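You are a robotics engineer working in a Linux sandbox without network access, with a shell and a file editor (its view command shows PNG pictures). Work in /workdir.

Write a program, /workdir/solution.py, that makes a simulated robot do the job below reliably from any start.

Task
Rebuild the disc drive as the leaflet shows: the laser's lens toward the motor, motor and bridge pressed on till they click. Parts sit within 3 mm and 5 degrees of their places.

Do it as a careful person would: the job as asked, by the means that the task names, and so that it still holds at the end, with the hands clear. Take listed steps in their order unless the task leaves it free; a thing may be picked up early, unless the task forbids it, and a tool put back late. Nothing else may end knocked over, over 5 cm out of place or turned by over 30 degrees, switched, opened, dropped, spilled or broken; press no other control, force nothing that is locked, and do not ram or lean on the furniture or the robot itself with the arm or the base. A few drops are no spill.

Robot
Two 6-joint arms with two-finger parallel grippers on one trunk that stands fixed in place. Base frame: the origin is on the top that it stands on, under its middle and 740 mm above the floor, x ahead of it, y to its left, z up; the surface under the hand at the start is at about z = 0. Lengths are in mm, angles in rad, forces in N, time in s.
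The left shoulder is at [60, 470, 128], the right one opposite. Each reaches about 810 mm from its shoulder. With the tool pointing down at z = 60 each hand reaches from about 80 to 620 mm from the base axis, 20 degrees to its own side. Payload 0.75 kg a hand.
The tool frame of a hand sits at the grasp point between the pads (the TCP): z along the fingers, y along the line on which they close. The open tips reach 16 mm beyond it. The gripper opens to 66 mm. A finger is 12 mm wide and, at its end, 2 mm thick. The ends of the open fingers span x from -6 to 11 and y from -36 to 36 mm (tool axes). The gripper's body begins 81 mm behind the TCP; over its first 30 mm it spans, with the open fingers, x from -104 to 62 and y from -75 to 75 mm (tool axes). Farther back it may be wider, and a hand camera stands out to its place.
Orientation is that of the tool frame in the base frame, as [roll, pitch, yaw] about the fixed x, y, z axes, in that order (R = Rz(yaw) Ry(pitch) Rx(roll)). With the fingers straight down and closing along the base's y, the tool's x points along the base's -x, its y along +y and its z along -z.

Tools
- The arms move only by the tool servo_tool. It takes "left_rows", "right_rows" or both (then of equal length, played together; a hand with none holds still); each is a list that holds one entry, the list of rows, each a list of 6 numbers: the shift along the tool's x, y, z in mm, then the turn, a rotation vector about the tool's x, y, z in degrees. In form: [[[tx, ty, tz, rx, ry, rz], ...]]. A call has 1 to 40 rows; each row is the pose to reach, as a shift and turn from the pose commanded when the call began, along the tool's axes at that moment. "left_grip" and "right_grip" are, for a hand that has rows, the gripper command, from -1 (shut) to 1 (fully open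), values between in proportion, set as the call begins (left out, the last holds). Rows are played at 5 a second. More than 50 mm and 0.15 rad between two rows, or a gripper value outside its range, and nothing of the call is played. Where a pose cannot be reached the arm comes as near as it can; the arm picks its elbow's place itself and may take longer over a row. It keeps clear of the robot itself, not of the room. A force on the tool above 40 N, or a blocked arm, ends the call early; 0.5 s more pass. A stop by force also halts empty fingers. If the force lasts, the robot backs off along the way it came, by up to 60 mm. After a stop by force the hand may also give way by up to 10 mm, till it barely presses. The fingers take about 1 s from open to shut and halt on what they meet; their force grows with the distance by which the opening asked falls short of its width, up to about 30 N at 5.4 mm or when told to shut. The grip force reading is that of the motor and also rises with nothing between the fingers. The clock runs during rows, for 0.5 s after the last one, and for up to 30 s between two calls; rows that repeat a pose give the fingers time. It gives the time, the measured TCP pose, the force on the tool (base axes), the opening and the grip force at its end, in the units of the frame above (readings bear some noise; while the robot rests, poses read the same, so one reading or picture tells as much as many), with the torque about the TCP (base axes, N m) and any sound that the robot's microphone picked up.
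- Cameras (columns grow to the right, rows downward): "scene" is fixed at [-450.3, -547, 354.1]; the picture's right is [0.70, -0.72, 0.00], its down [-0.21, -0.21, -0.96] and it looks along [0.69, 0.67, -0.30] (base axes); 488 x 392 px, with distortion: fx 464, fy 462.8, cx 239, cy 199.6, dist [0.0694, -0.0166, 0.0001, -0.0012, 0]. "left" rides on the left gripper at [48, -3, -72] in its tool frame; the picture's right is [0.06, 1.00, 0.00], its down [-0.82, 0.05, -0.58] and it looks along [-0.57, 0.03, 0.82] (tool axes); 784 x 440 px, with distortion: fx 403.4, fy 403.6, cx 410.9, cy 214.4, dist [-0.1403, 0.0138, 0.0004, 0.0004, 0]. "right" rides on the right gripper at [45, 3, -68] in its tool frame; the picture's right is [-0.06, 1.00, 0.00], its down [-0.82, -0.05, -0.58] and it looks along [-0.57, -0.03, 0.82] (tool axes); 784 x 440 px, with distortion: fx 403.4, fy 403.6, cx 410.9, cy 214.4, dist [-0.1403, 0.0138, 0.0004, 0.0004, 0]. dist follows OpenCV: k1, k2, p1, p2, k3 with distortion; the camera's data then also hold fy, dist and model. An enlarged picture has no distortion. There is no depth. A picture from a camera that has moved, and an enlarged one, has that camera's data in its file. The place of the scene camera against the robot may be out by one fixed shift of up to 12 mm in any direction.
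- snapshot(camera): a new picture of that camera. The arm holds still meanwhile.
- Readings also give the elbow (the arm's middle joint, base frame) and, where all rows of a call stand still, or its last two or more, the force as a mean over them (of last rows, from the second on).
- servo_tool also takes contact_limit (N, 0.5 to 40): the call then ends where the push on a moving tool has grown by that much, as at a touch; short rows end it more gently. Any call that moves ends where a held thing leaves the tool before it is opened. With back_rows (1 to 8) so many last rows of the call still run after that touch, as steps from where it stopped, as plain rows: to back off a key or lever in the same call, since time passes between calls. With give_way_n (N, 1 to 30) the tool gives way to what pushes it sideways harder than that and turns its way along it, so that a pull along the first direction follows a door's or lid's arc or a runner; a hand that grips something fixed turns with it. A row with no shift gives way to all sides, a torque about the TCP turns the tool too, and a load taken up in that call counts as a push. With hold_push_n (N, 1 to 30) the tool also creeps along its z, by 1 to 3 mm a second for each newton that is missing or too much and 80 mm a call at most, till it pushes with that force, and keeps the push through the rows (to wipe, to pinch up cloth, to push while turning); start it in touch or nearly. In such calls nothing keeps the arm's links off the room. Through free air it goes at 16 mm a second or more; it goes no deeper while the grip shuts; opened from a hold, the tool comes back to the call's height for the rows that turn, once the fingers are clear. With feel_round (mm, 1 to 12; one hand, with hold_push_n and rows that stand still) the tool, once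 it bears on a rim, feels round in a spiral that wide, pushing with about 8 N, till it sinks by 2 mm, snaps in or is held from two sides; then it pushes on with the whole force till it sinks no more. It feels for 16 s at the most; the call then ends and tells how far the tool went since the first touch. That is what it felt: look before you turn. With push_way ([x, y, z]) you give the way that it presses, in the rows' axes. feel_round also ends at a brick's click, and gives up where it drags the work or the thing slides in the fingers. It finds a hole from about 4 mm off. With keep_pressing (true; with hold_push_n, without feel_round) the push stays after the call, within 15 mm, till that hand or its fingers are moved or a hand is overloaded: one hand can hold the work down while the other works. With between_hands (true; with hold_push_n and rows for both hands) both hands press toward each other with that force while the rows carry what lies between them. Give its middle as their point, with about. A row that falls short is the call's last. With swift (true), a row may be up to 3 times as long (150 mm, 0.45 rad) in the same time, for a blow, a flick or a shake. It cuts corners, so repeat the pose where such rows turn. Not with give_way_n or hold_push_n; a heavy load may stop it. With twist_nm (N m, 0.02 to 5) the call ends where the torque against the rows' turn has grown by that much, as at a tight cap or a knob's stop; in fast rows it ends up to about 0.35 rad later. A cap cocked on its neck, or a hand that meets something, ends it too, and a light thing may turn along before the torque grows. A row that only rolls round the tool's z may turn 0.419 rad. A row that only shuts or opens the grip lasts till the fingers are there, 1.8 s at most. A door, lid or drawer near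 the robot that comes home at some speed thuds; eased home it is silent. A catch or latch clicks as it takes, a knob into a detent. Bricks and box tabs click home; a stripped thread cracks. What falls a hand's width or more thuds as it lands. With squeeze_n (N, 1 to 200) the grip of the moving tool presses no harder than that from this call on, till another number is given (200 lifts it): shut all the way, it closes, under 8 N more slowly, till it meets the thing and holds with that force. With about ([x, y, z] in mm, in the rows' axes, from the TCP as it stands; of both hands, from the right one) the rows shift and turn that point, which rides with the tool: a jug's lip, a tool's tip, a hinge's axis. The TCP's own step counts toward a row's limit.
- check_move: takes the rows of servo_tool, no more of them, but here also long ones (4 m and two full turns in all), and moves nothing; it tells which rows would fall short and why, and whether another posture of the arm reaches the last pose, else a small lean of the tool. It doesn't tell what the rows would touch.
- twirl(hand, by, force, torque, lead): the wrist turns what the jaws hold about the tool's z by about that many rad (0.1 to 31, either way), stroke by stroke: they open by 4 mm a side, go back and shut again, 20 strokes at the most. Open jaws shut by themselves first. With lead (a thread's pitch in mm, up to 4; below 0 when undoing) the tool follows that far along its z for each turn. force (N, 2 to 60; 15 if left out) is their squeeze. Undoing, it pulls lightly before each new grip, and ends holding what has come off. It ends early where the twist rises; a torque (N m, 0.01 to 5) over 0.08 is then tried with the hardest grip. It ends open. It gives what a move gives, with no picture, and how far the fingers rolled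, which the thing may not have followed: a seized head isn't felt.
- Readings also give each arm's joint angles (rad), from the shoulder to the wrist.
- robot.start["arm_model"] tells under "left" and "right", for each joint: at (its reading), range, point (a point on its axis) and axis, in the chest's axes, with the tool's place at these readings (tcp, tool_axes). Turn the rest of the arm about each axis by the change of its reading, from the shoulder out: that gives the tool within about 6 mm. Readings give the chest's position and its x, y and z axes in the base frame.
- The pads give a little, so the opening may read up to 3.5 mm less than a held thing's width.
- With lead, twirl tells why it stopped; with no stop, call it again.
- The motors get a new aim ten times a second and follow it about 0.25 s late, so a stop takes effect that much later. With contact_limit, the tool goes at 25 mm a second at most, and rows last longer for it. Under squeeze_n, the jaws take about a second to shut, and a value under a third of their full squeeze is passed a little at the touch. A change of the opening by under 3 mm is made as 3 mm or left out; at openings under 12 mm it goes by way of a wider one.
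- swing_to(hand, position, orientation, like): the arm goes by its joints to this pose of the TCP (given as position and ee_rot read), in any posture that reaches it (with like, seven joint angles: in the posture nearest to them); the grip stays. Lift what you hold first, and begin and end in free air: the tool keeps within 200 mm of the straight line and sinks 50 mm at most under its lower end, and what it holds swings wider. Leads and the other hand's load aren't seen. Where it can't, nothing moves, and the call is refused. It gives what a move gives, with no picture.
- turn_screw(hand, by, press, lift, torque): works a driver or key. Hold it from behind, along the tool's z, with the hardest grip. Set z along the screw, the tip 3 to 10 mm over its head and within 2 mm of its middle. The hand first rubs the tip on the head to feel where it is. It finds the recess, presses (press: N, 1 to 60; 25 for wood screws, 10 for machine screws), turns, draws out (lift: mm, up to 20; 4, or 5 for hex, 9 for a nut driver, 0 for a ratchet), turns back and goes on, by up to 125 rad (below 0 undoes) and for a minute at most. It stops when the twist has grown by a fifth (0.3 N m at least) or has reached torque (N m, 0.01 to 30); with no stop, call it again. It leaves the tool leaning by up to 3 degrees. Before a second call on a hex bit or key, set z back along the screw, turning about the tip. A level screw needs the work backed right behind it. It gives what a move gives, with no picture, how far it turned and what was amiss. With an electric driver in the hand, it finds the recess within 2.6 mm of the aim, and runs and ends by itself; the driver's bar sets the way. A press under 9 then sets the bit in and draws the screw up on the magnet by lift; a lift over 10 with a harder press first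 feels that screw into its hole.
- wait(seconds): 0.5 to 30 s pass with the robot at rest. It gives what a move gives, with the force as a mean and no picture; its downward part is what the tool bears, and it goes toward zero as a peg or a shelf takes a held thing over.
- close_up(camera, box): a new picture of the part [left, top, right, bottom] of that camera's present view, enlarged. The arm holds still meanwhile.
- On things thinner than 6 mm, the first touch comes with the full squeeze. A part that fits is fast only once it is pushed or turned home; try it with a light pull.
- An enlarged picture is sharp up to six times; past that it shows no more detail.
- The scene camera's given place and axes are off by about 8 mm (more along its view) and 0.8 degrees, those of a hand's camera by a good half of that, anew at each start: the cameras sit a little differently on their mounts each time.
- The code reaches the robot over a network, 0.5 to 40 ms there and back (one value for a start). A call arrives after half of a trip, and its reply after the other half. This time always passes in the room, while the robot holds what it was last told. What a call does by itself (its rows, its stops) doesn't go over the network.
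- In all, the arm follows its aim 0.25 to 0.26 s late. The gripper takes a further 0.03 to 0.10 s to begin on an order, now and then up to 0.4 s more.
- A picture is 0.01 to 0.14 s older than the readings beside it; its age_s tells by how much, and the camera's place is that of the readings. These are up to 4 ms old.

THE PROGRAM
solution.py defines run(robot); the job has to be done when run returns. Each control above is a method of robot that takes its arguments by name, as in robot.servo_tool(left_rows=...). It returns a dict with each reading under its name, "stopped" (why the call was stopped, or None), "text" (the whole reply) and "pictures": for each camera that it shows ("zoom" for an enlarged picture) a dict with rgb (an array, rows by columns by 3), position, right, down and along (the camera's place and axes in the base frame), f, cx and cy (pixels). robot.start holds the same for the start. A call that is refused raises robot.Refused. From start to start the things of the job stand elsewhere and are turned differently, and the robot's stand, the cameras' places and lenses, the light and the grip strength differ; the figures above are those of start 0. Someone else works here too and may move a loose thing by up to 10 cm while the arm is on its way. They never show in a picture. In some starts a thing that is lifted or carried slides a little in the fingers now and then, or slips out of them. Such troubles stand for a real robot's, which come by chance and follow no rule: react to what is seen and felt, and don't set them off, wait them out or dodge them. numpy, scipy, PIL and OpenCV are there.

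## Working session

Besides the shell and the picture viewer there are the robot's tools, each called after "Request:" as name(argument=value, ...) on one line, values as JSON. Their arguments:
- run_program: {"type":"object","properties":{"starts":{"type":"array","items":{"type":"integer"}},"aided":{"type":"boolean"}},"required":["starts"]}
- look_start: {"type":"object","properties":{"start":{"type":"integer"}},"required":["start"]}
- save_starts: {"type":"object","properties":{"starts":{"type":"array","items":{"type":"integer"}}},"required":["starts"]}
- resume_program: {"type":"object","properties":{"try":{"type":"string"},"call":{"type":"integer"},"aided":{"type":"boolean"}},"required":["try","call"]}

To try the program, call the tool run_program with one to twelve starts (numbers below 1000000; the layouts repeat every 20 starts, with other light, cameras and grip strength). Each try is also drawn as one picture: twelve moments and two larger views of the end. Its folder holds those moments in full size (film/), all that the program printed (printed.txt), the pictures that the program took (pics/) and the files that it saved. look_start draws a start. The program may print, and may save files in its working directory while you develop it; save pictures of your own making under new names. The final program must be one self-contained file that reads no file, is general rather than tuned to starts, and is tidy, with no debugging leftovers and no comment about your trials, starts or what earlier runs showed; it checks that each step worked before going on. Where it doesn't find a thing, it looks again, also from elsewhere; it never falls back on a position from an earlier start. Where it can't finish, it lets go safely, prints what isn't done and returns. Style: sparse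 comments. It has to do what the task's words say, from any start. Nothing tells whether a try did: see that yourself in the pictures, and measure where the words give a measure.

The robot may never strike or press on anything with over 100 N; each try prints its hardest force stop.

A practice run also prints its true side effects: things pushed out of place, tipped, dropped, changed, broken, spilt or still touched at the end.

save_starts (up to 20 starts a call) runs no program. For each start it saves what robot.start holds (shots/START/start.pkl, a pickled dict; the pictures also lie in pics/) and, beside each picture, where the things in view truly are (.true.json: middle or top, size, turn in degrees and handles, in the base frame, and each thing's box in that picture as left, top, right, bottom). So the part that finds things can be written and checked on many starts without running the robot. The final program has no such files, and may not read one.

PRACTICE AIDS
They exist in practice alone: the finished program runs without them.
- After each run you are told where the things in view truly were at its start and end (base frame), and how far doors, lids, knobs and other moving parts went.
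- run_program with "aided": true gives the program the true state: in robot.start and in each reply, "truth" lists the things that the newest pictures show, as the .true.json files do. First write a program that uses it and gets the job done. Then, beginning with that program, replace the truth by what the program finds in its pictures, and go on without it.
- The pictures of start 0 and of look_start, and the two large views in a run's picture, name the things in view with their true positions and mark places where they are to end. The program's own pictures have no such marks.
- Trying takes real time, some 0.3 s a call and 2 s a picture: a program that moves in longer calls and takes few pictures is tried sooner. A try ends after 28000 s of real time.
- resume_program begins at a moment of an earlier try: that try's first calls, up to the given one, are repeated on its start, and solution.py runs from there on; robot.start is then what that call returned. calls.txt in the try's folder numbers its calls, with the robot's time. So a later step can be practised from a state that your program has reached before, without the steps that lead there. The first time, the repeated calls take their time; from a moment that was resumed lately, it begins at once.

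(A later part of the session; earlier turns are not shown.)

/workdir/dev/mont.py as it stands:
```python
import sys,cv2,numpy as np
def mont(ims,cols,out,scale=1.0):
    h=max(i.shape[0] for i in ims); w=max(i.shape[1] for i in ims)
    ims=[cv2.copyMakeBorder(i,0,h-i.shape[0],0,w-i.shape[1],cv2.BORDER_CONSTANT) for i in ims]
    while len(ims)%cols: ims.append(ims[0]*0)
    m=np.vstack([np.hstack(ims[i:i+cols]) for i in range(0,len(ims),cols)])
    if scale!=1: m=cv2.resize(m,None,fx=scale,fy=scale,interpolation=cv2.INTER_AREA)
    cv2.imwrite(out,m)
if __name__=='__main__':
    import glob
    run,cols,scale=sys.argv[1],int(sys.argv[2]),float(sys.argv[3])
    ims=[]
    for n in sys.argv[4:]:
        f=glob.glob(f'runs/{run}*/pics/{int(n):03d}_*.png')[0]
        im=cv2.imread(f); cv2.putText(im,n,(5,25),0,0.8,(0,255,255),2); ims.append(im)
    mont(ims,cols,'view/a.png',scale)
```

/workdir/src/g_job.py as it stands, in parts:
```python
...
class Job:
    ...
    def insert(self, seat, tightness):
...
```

View /workdir/view/a.png

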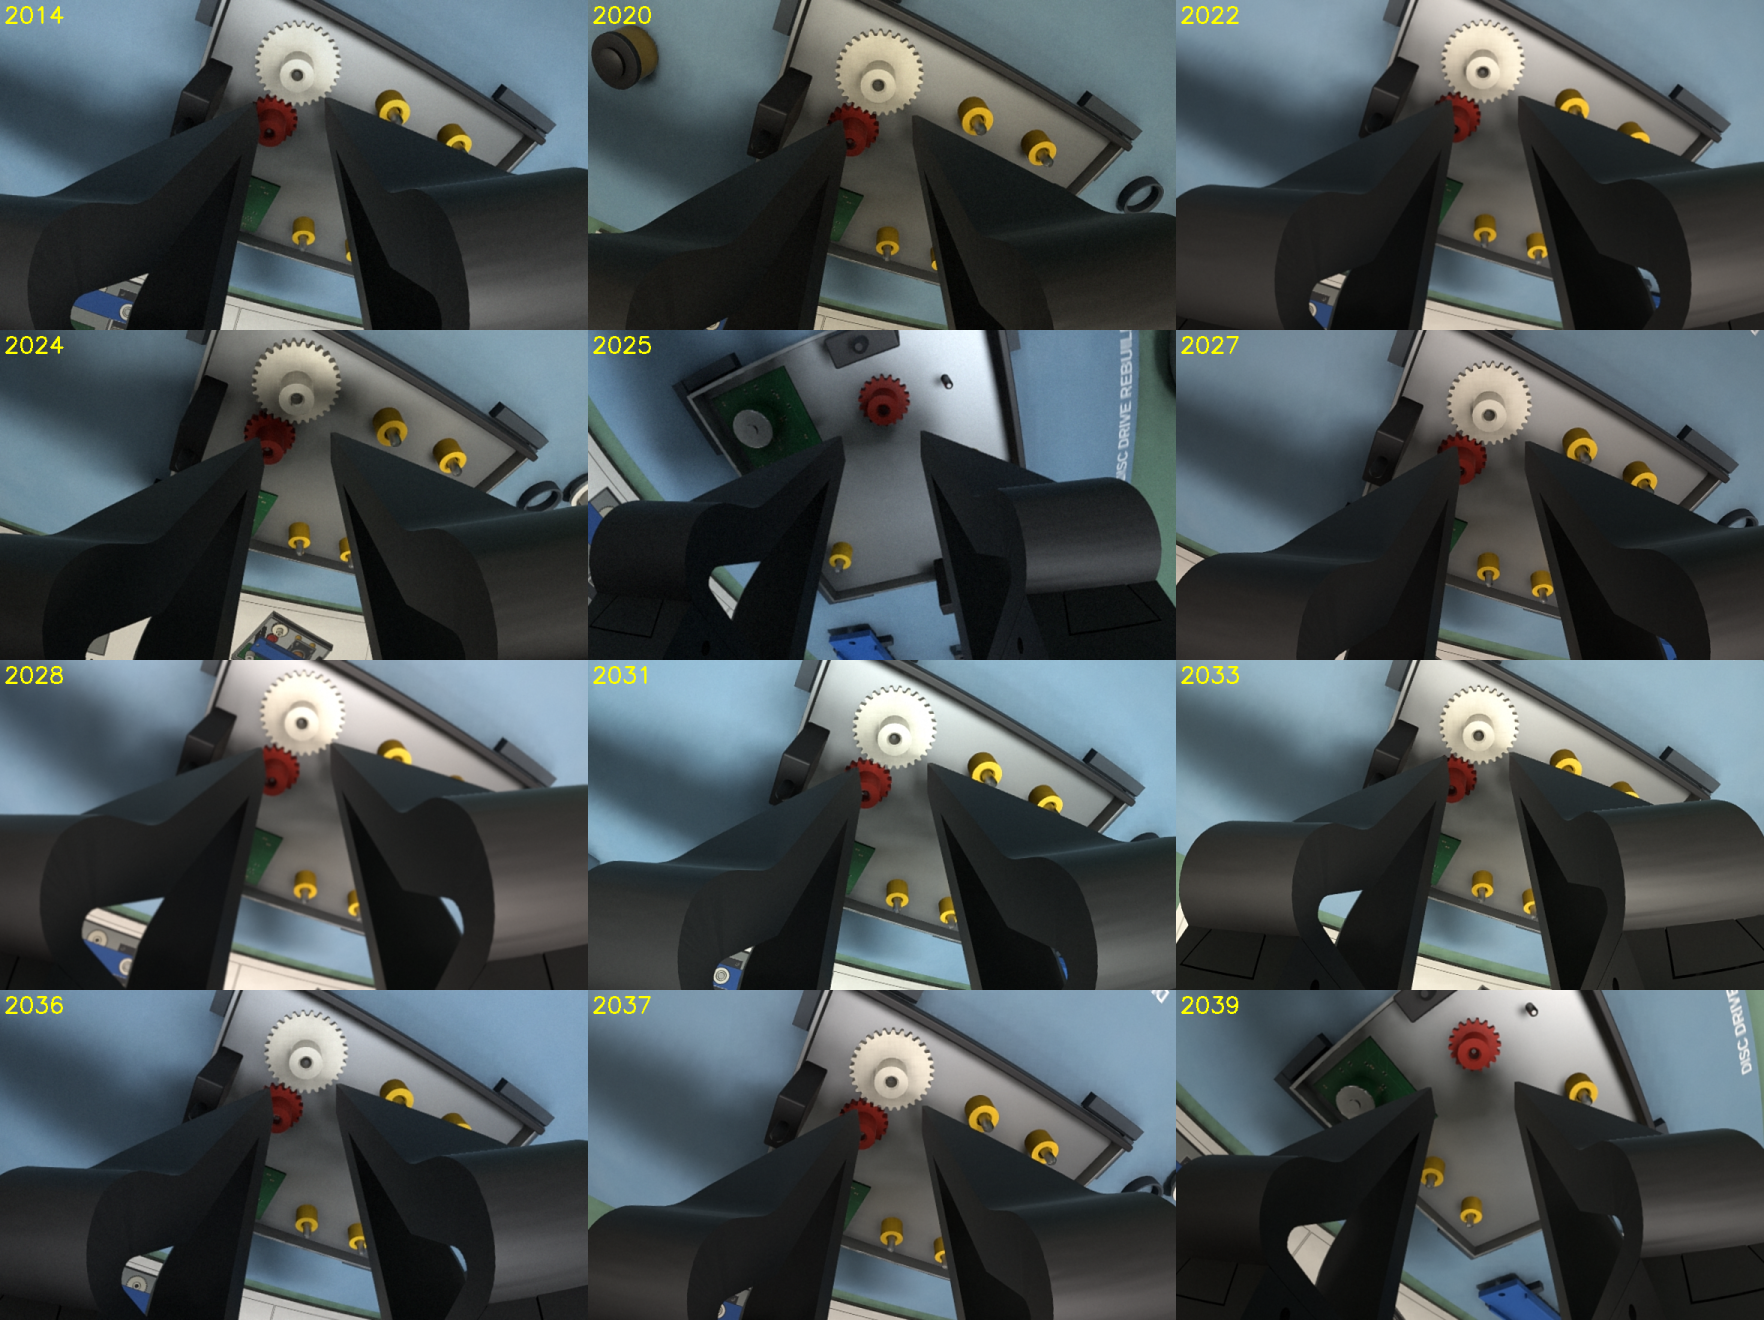

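View /workdir/view/b.png

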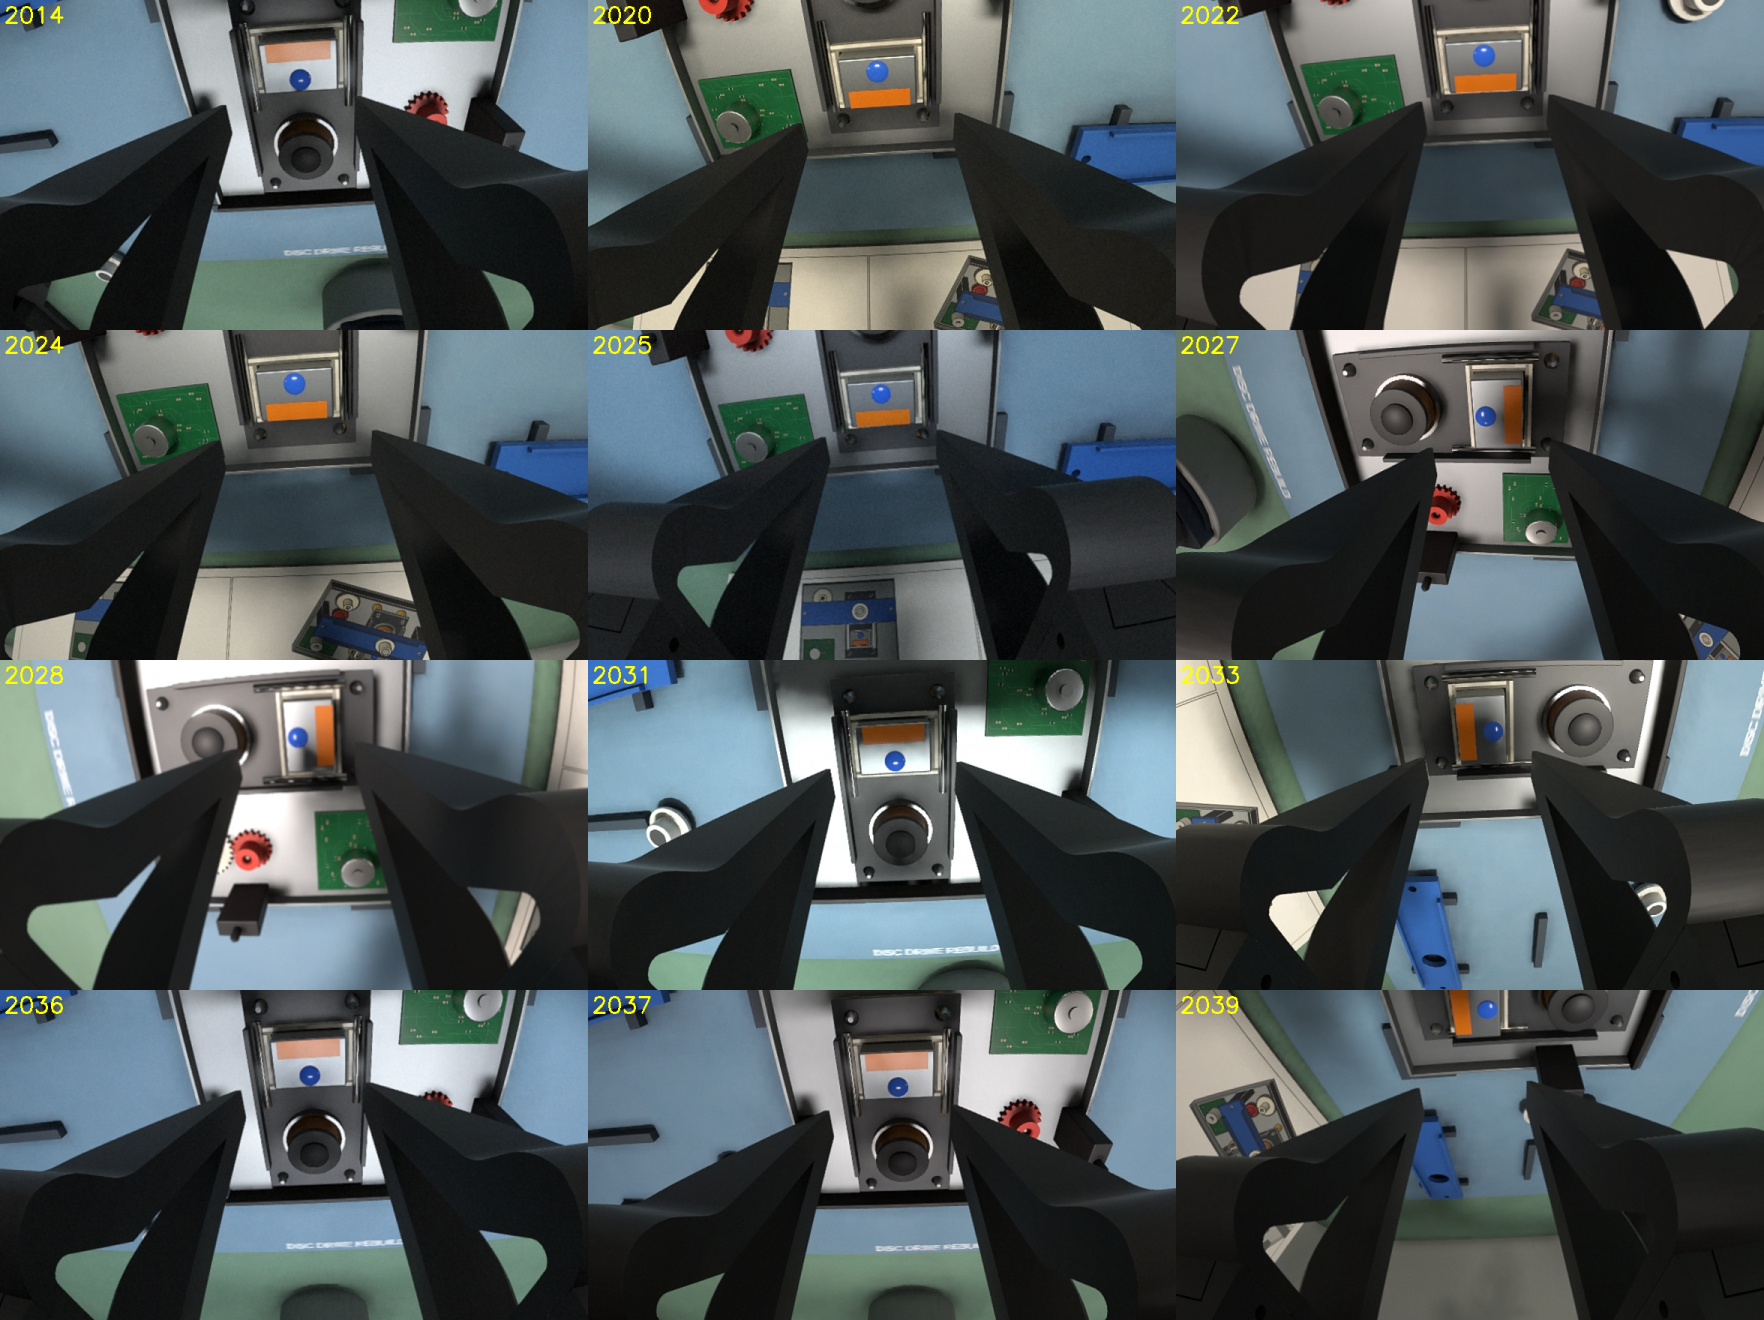

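```bash
cd /workdir; for s in 2025 2039 2024 2027; do echo $s $(ls runs/029_start$s/pics | grep png | sed 's/_.*//' | tr '\n' ' '); done; cat > dev/t_029b.py <<'E'
import cv2,glob,sys
sys.path.insert(0,'dev')
from mont import mont
def sheet(items,out,cols=4,scale=0.55):
    ims=[]
    for s,lo,hi in items:
        for f in sorted(glob.glob(f'runs/029_start{s}/pics/*.png')):
            n=int(f.split('/')[-1][:3])
            if lo<=n<=hi:
                im=cv2.imread(f); cv2.putText(im,f'{s} {n}',(5,30),0,1,(0,255,255),2); ims.append(im)
    mont(ims,cols,out,scale)
if __name__=='__main__':
    sheet([(2025,245,268),(2039,298,312),(2024,350,360)],'view/a.png')
    sheet([(2027,374,440)],'view/b.png')
E
python3 dev/t_029b.py
```

```text
2025 000 000 000 004 008 014 018 023 029 032 037 042 052 055 057 059 064 075 092 095 097 099 104 109 119 121 123 125 129 133 135 139 143 155 176 180 182 184 189 199 209 214 216 218 222 230 243 247 251 253 255 257 262 276 289 291 293 297 309 322 324 329 331 338 342 352 356 358 360 362 366 370 376 387 391 395 398 403 407 409 411 413 418 428 432 447 450 452 456
2039 000 000 000 004 008 014 018 025 032 036 041 046 050 056 063 074 076 081 083 086 089 091 095 101 112 117 120 122 124 129 133 146 150 154 159 163 165 167 170 174 186 208 226 229 232 234 236 241 246 249 252 262 266 269 271 273 277 284 294 296 298 300 303 305 309 315 325 329 331 336 342 353 357 361 363 372 376 386 391 394 396 398 402 406 408 410 414 418 421 424 428 435 446 449 453 456 459 462 467 475 480 489 493 495 499
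2024 000 000 000 004 008 014 018 024 028 034 038 043 048 059 063 068 070 072 077 082 091 096 099 101 104 108 124 142 146 150 153 155 159 181 200 204 206 208 213 216 220 227 239 241 243 245 249 253 263 266 268 271 275 278 281 285 291 301 305 309 313 315 320 326 336 340 342 345 347 356 360 372 376 378 382 389 399 403 407 409 415 419 432 436 440 442 444 446 450
2027 000 000 000 004 008 014 018 022 028 032 036 041 055 058 060 063 067 071 081 083 086 088 093 113 133 137 142 144 146 151 163 183 188 192 194 197 199 202 205 210 213 225 228 233 235 237 241 246 257 262 266 270 272 275 279 293 310 313 315 320 326 329 340 344 346 354 360 373 376 381 383 387 388 395 404 408 412 415 417 422 426 429 440 444 448 451 453 455 460 464 473 478 489 492 494 498
```

View /workdir/view/a.png

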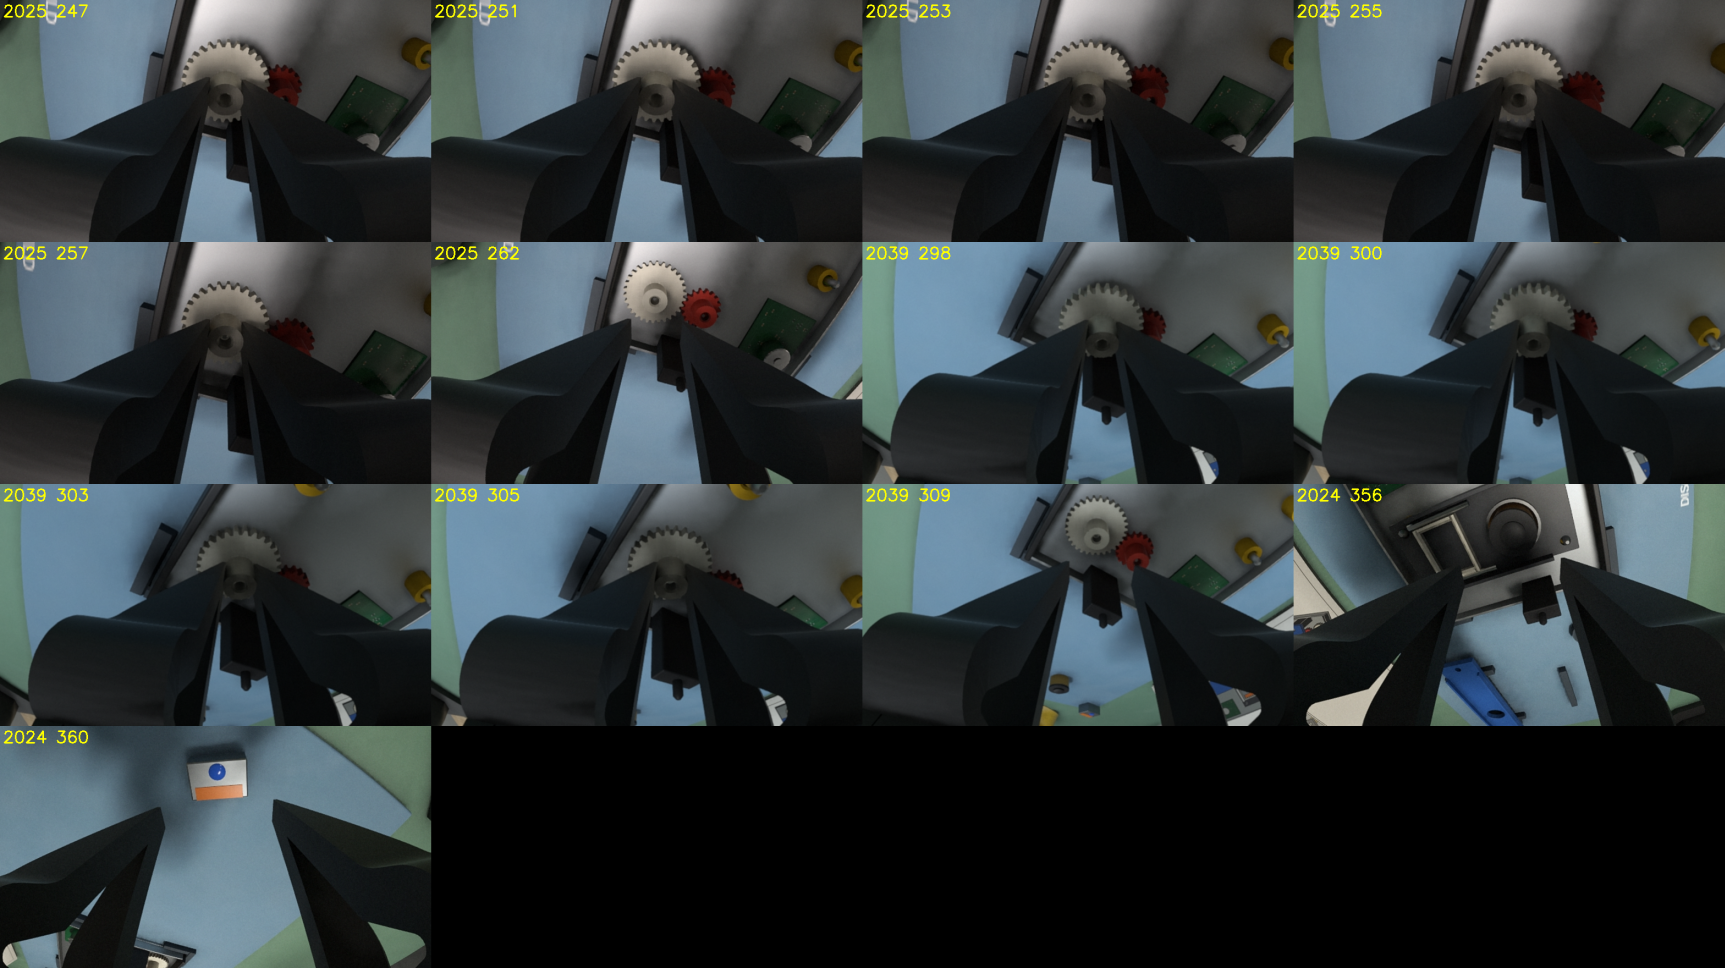

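View /workdir/view/b.png

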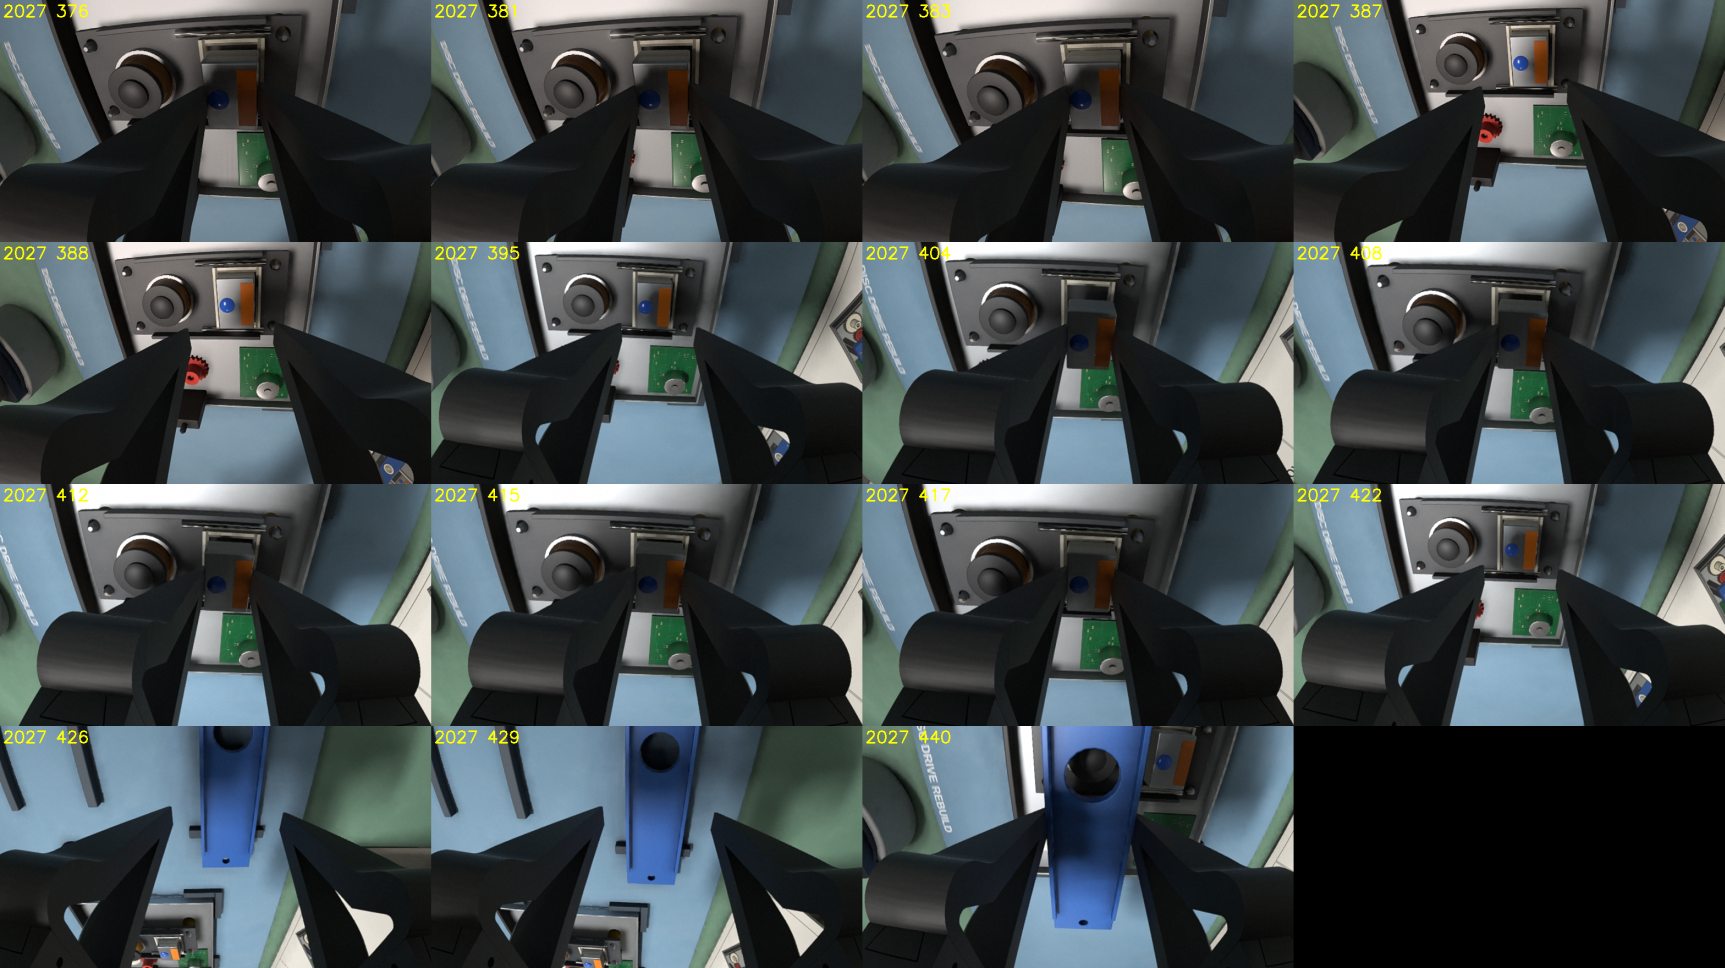

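```bash
cd /workdir; for s in 2020 2022 2036 2033; do echo $s $(ls runs/029_start$s/pics | grep png | sed 's/_.*//' | tr '\n' ' '); done; python3 - <<'E'
import sys
sys.path.insert(0,'dev')
from t_029b import sheet
sheet([(2020,353,509)],'view/a.png',6,0.38)
sheet([(2036,32,300)],'view/b.png',7,0.33)
E
```

```text
2020 000 000 000 004 007 011 015 021 028 032 036 042 047 051 065 068 070 072 077 080 091 095 099 104 106 108 113 131 159 163 168 170 172 174 177 182 184 188 192 197 202 206 210 221 227 230 240 244 248 250 252 257 260 271 273 275 277 281 284 294 298 302 304 306 311 325 338 341 343 347 353 364 368 371 373 382 440 498 503 505 509 515 526 529 531 538 552 565 568 570 574
2022 000 000 000 004 008 014 018 024 030 034 038 042 045 051 055 058 065 075 077 080 082 084 088 093 104 107 110 114 119 123 125 127 132 154 174 176 178 180 182 187 190 193 205 209 211 213 215 218 222 227 238 240 242 244 248 253 262 264 266 268 273 281 290 294 296 300 306 316 319 321 325 327 336 341 344 355 357 359 363 369 380 382 386 388 390 392 397 400 402 404 407 411 417 422 431 433 435 439
2036 000 000 000 004 008 014 018 025 032 036 042 046 049 053 059 066 079 083 085 087 092 095 105 107 110 112 115 119 144 166 183 186 188 191 193 196 200 236 258 276 291 295 297 299 301 305 312 322 324 326 328 332 338 347 349 351 354 356 360 365 376 379 381 386 392 402 406 408 417 421 431 436 438 442 449 460 464 468 473 477 479 486 490 501 505 507 511
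2033 000 000 000 004 008 014 018 022 029 033 038 042 047 052 062 067 069 071 073 078 087 090 100 105 107 109 111 116 120 130 135 139 141 144 146 149 151 155 175 193 196 199 201 203 205 209 216 226 229 231 233 237 240 251 253 255 257 262 267 277 279 281 285 294 302 310 316 319 327 333 336 345 348 351 359 409 446 449 451 455 461 472 476 478 480 484 486 489 491 493 495 499 502 506 511 521 525 527 531
```

View /workdir/view/a.png

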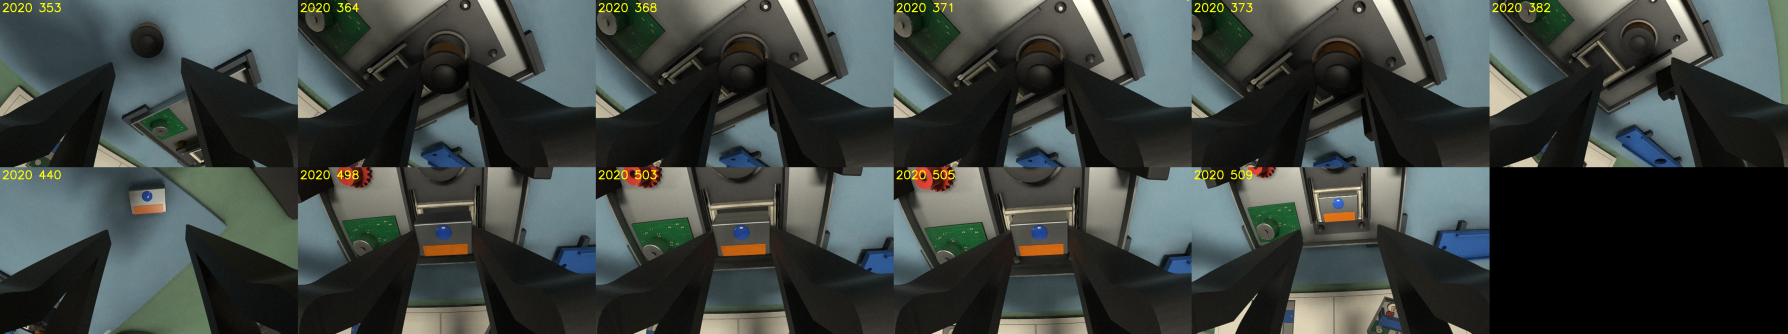

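View /workdir/view/b.png

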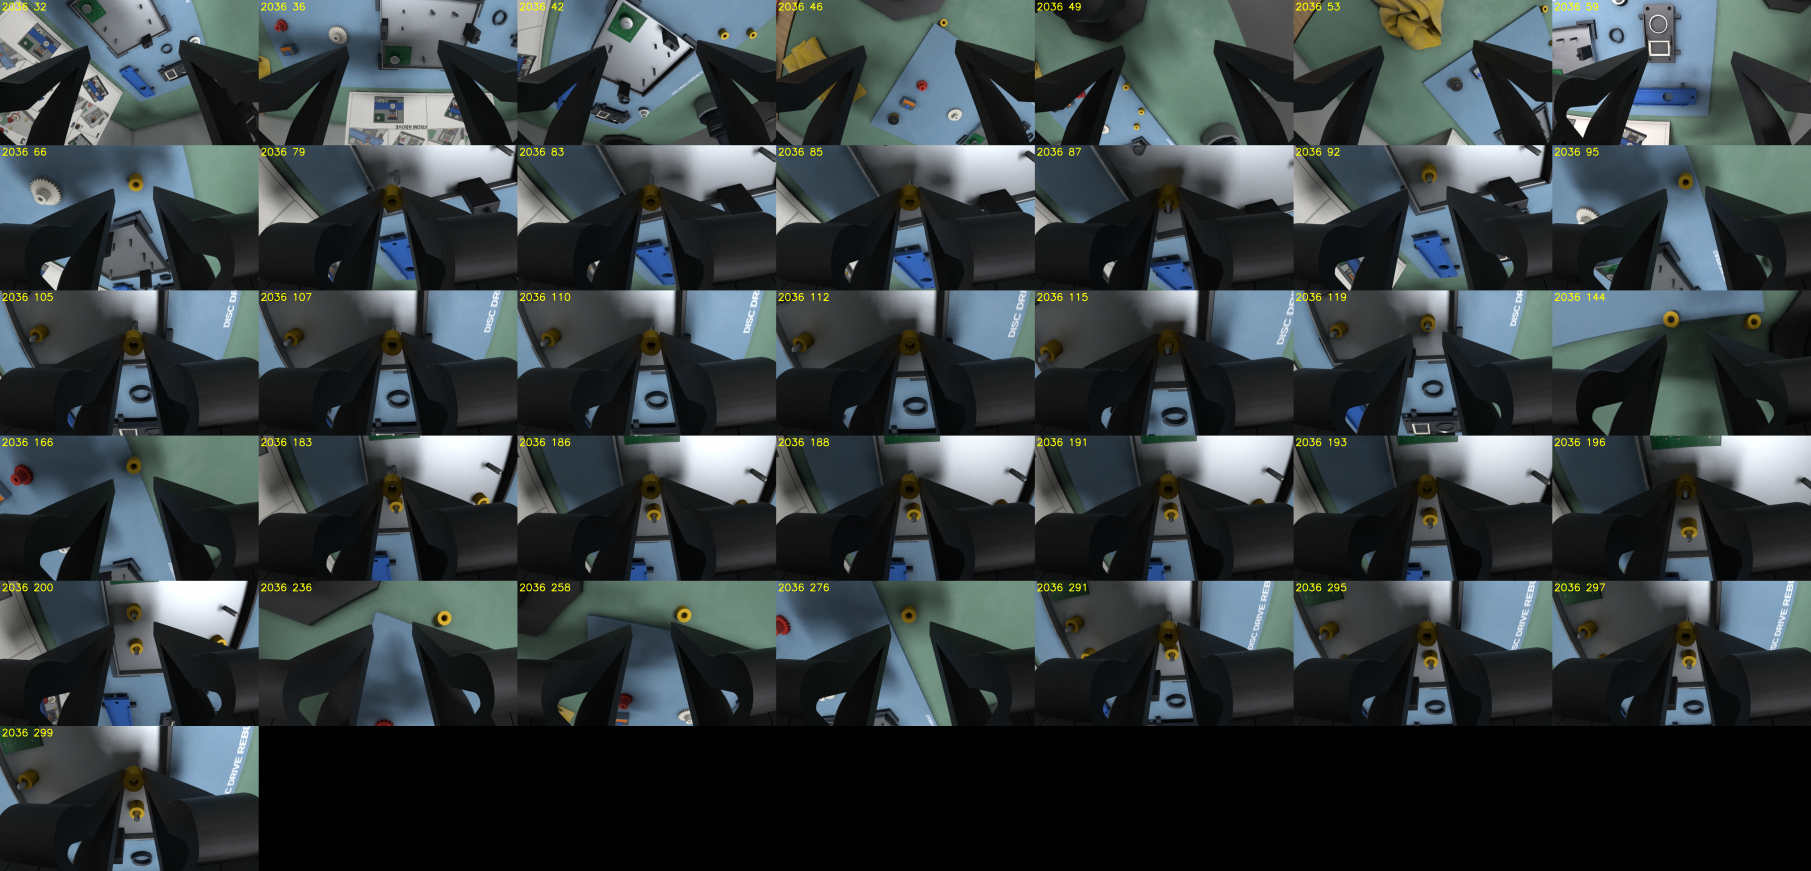

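```bash
cd /workdir; python3 - <<'E'
import sys
sys.path.insert(0,'dev')
from t_029b import sheet
sheet([(2020,47,51),(2020,77,91),(2020,113,159),(2020,188,230),(2022,30,45),(2022,336,355),(2039,232,262),(2033,294,310)],'view/a.png',7,0.33)
E
cmp solution.py runs/029_start2027/solution.py && echo same; grep -nE "open\(|pickle|np\.load|imread|imwrite|truth|#dev|note\(|import " solution.py; grep -nE "^\s*#|  # " solution.py; grep -niE "start [0-9]|trial|earlier run|practice" solution.py; grep -n "print(" solution.py; python3 -m pyflakes solution.py 2>&1 | head
```

```text
same
1:import re
2:from copy import copy
3:from itertools import islice
5:import cv2
6:import numpy as np
7:from scipy.spatial.transform import Rotation
12:# ---------------------------------------------------------------- poses
77:# ---------------------------------------------------------------- colours
81:# Mean and spread of log(R/G), log(B/G) and of the log brightness against the board's.
91:# What a paint may also look like in shade or glare.
105:# ---------------------------------------------------------------- shapes
216:# ---------------------------------------------------------------- pictures
481:# ---------------------------------------------------------------- the drive
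482:# The bench frame lies on the table under the middle of the chassis, x toward the leaflet.
483:# A part's own frame lies in the middle of its underside, with the bench's axes once it is fitted.
525:    # The hole is countersunk, so the hub's top doesn't hide it.
596:# ---------------------------------------------------------------- arms
829:# ---------------------------------------------------------------- hands and their cameras
894:        # The bench's pose, the joints' offsets, the tool's offset, and the give of shoulder and elbow.
952:            # Only a stop makes the commanded pose known again.
1069:# ---------------------------------------------------------------- finding things
1338:# ---------------------------------------------------------------- planning
1639:# ---------------------------------------------------------------- the job
1667:    # ---- moving and looking
1773:    # ---- taking
1855:    # ---- putting
1874:            # A slight tilt is hard to see, so the part is taken to have kept its attitude if that fits about as well.
1768:            print("no %s was found; it may have fallen into its seat" % kind.name)
2035:                print("trouble:", trouble)
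2039:        print("trouble:", trouble)
2092:        print("not fitted: " + ", ".join(undone) if undone else "the drive is rebuilt")
2101:        print("trouble:", trouble)
python3.13: No module named pyflakes
```

View /workdir/view/a.png

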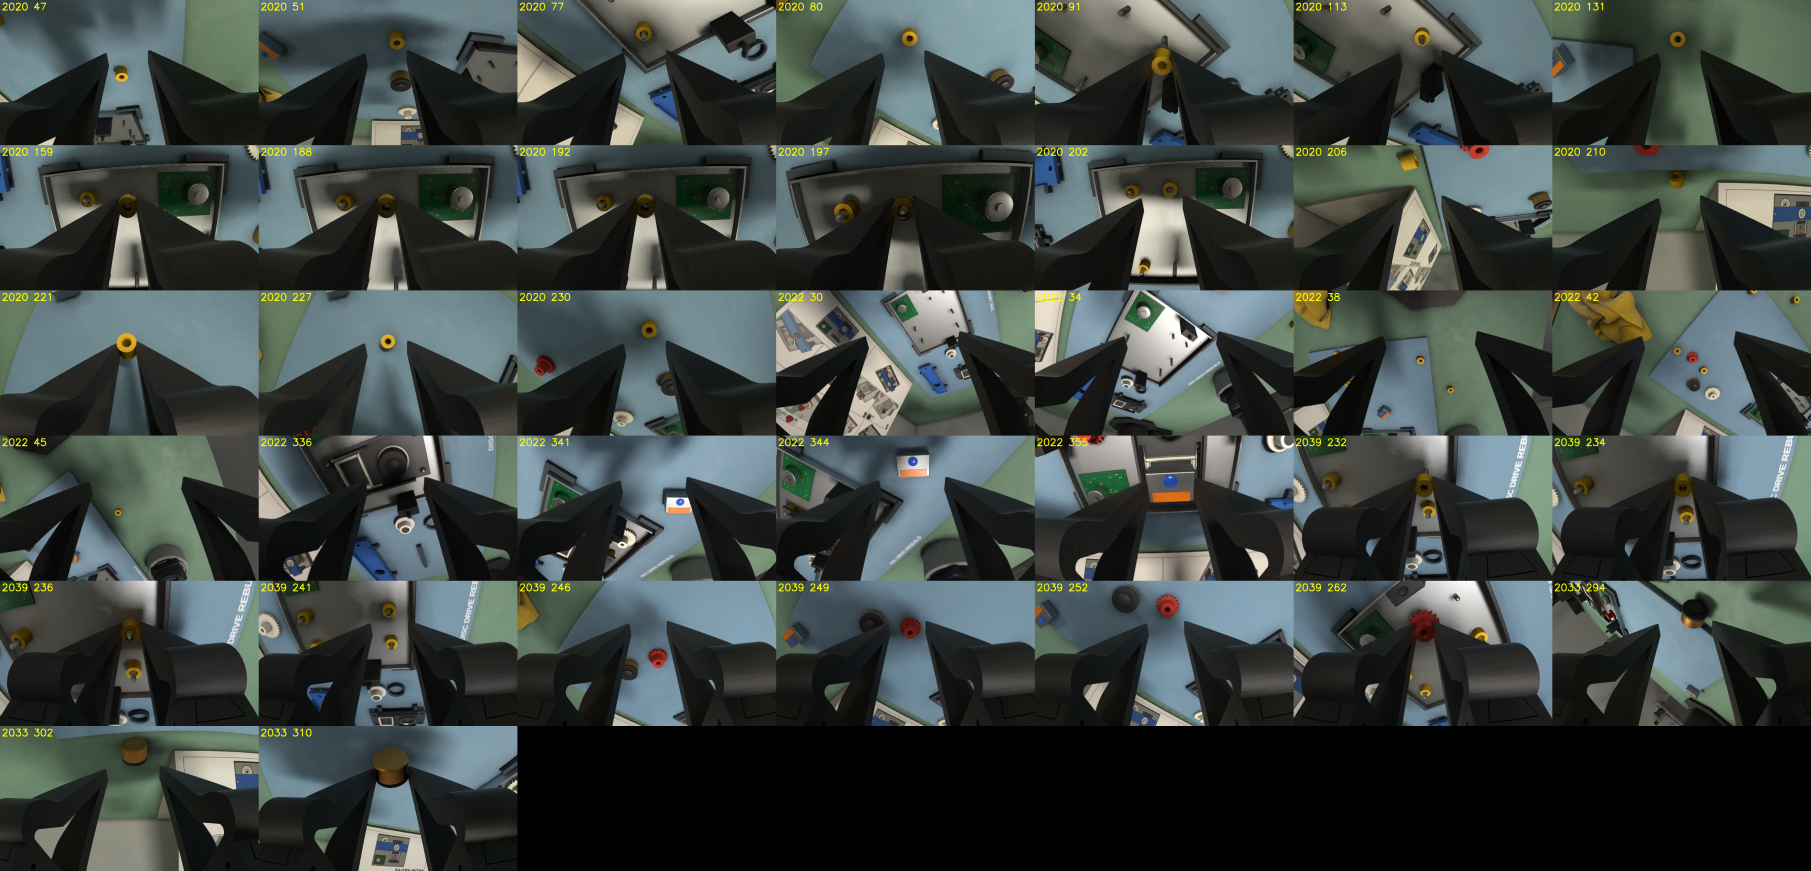

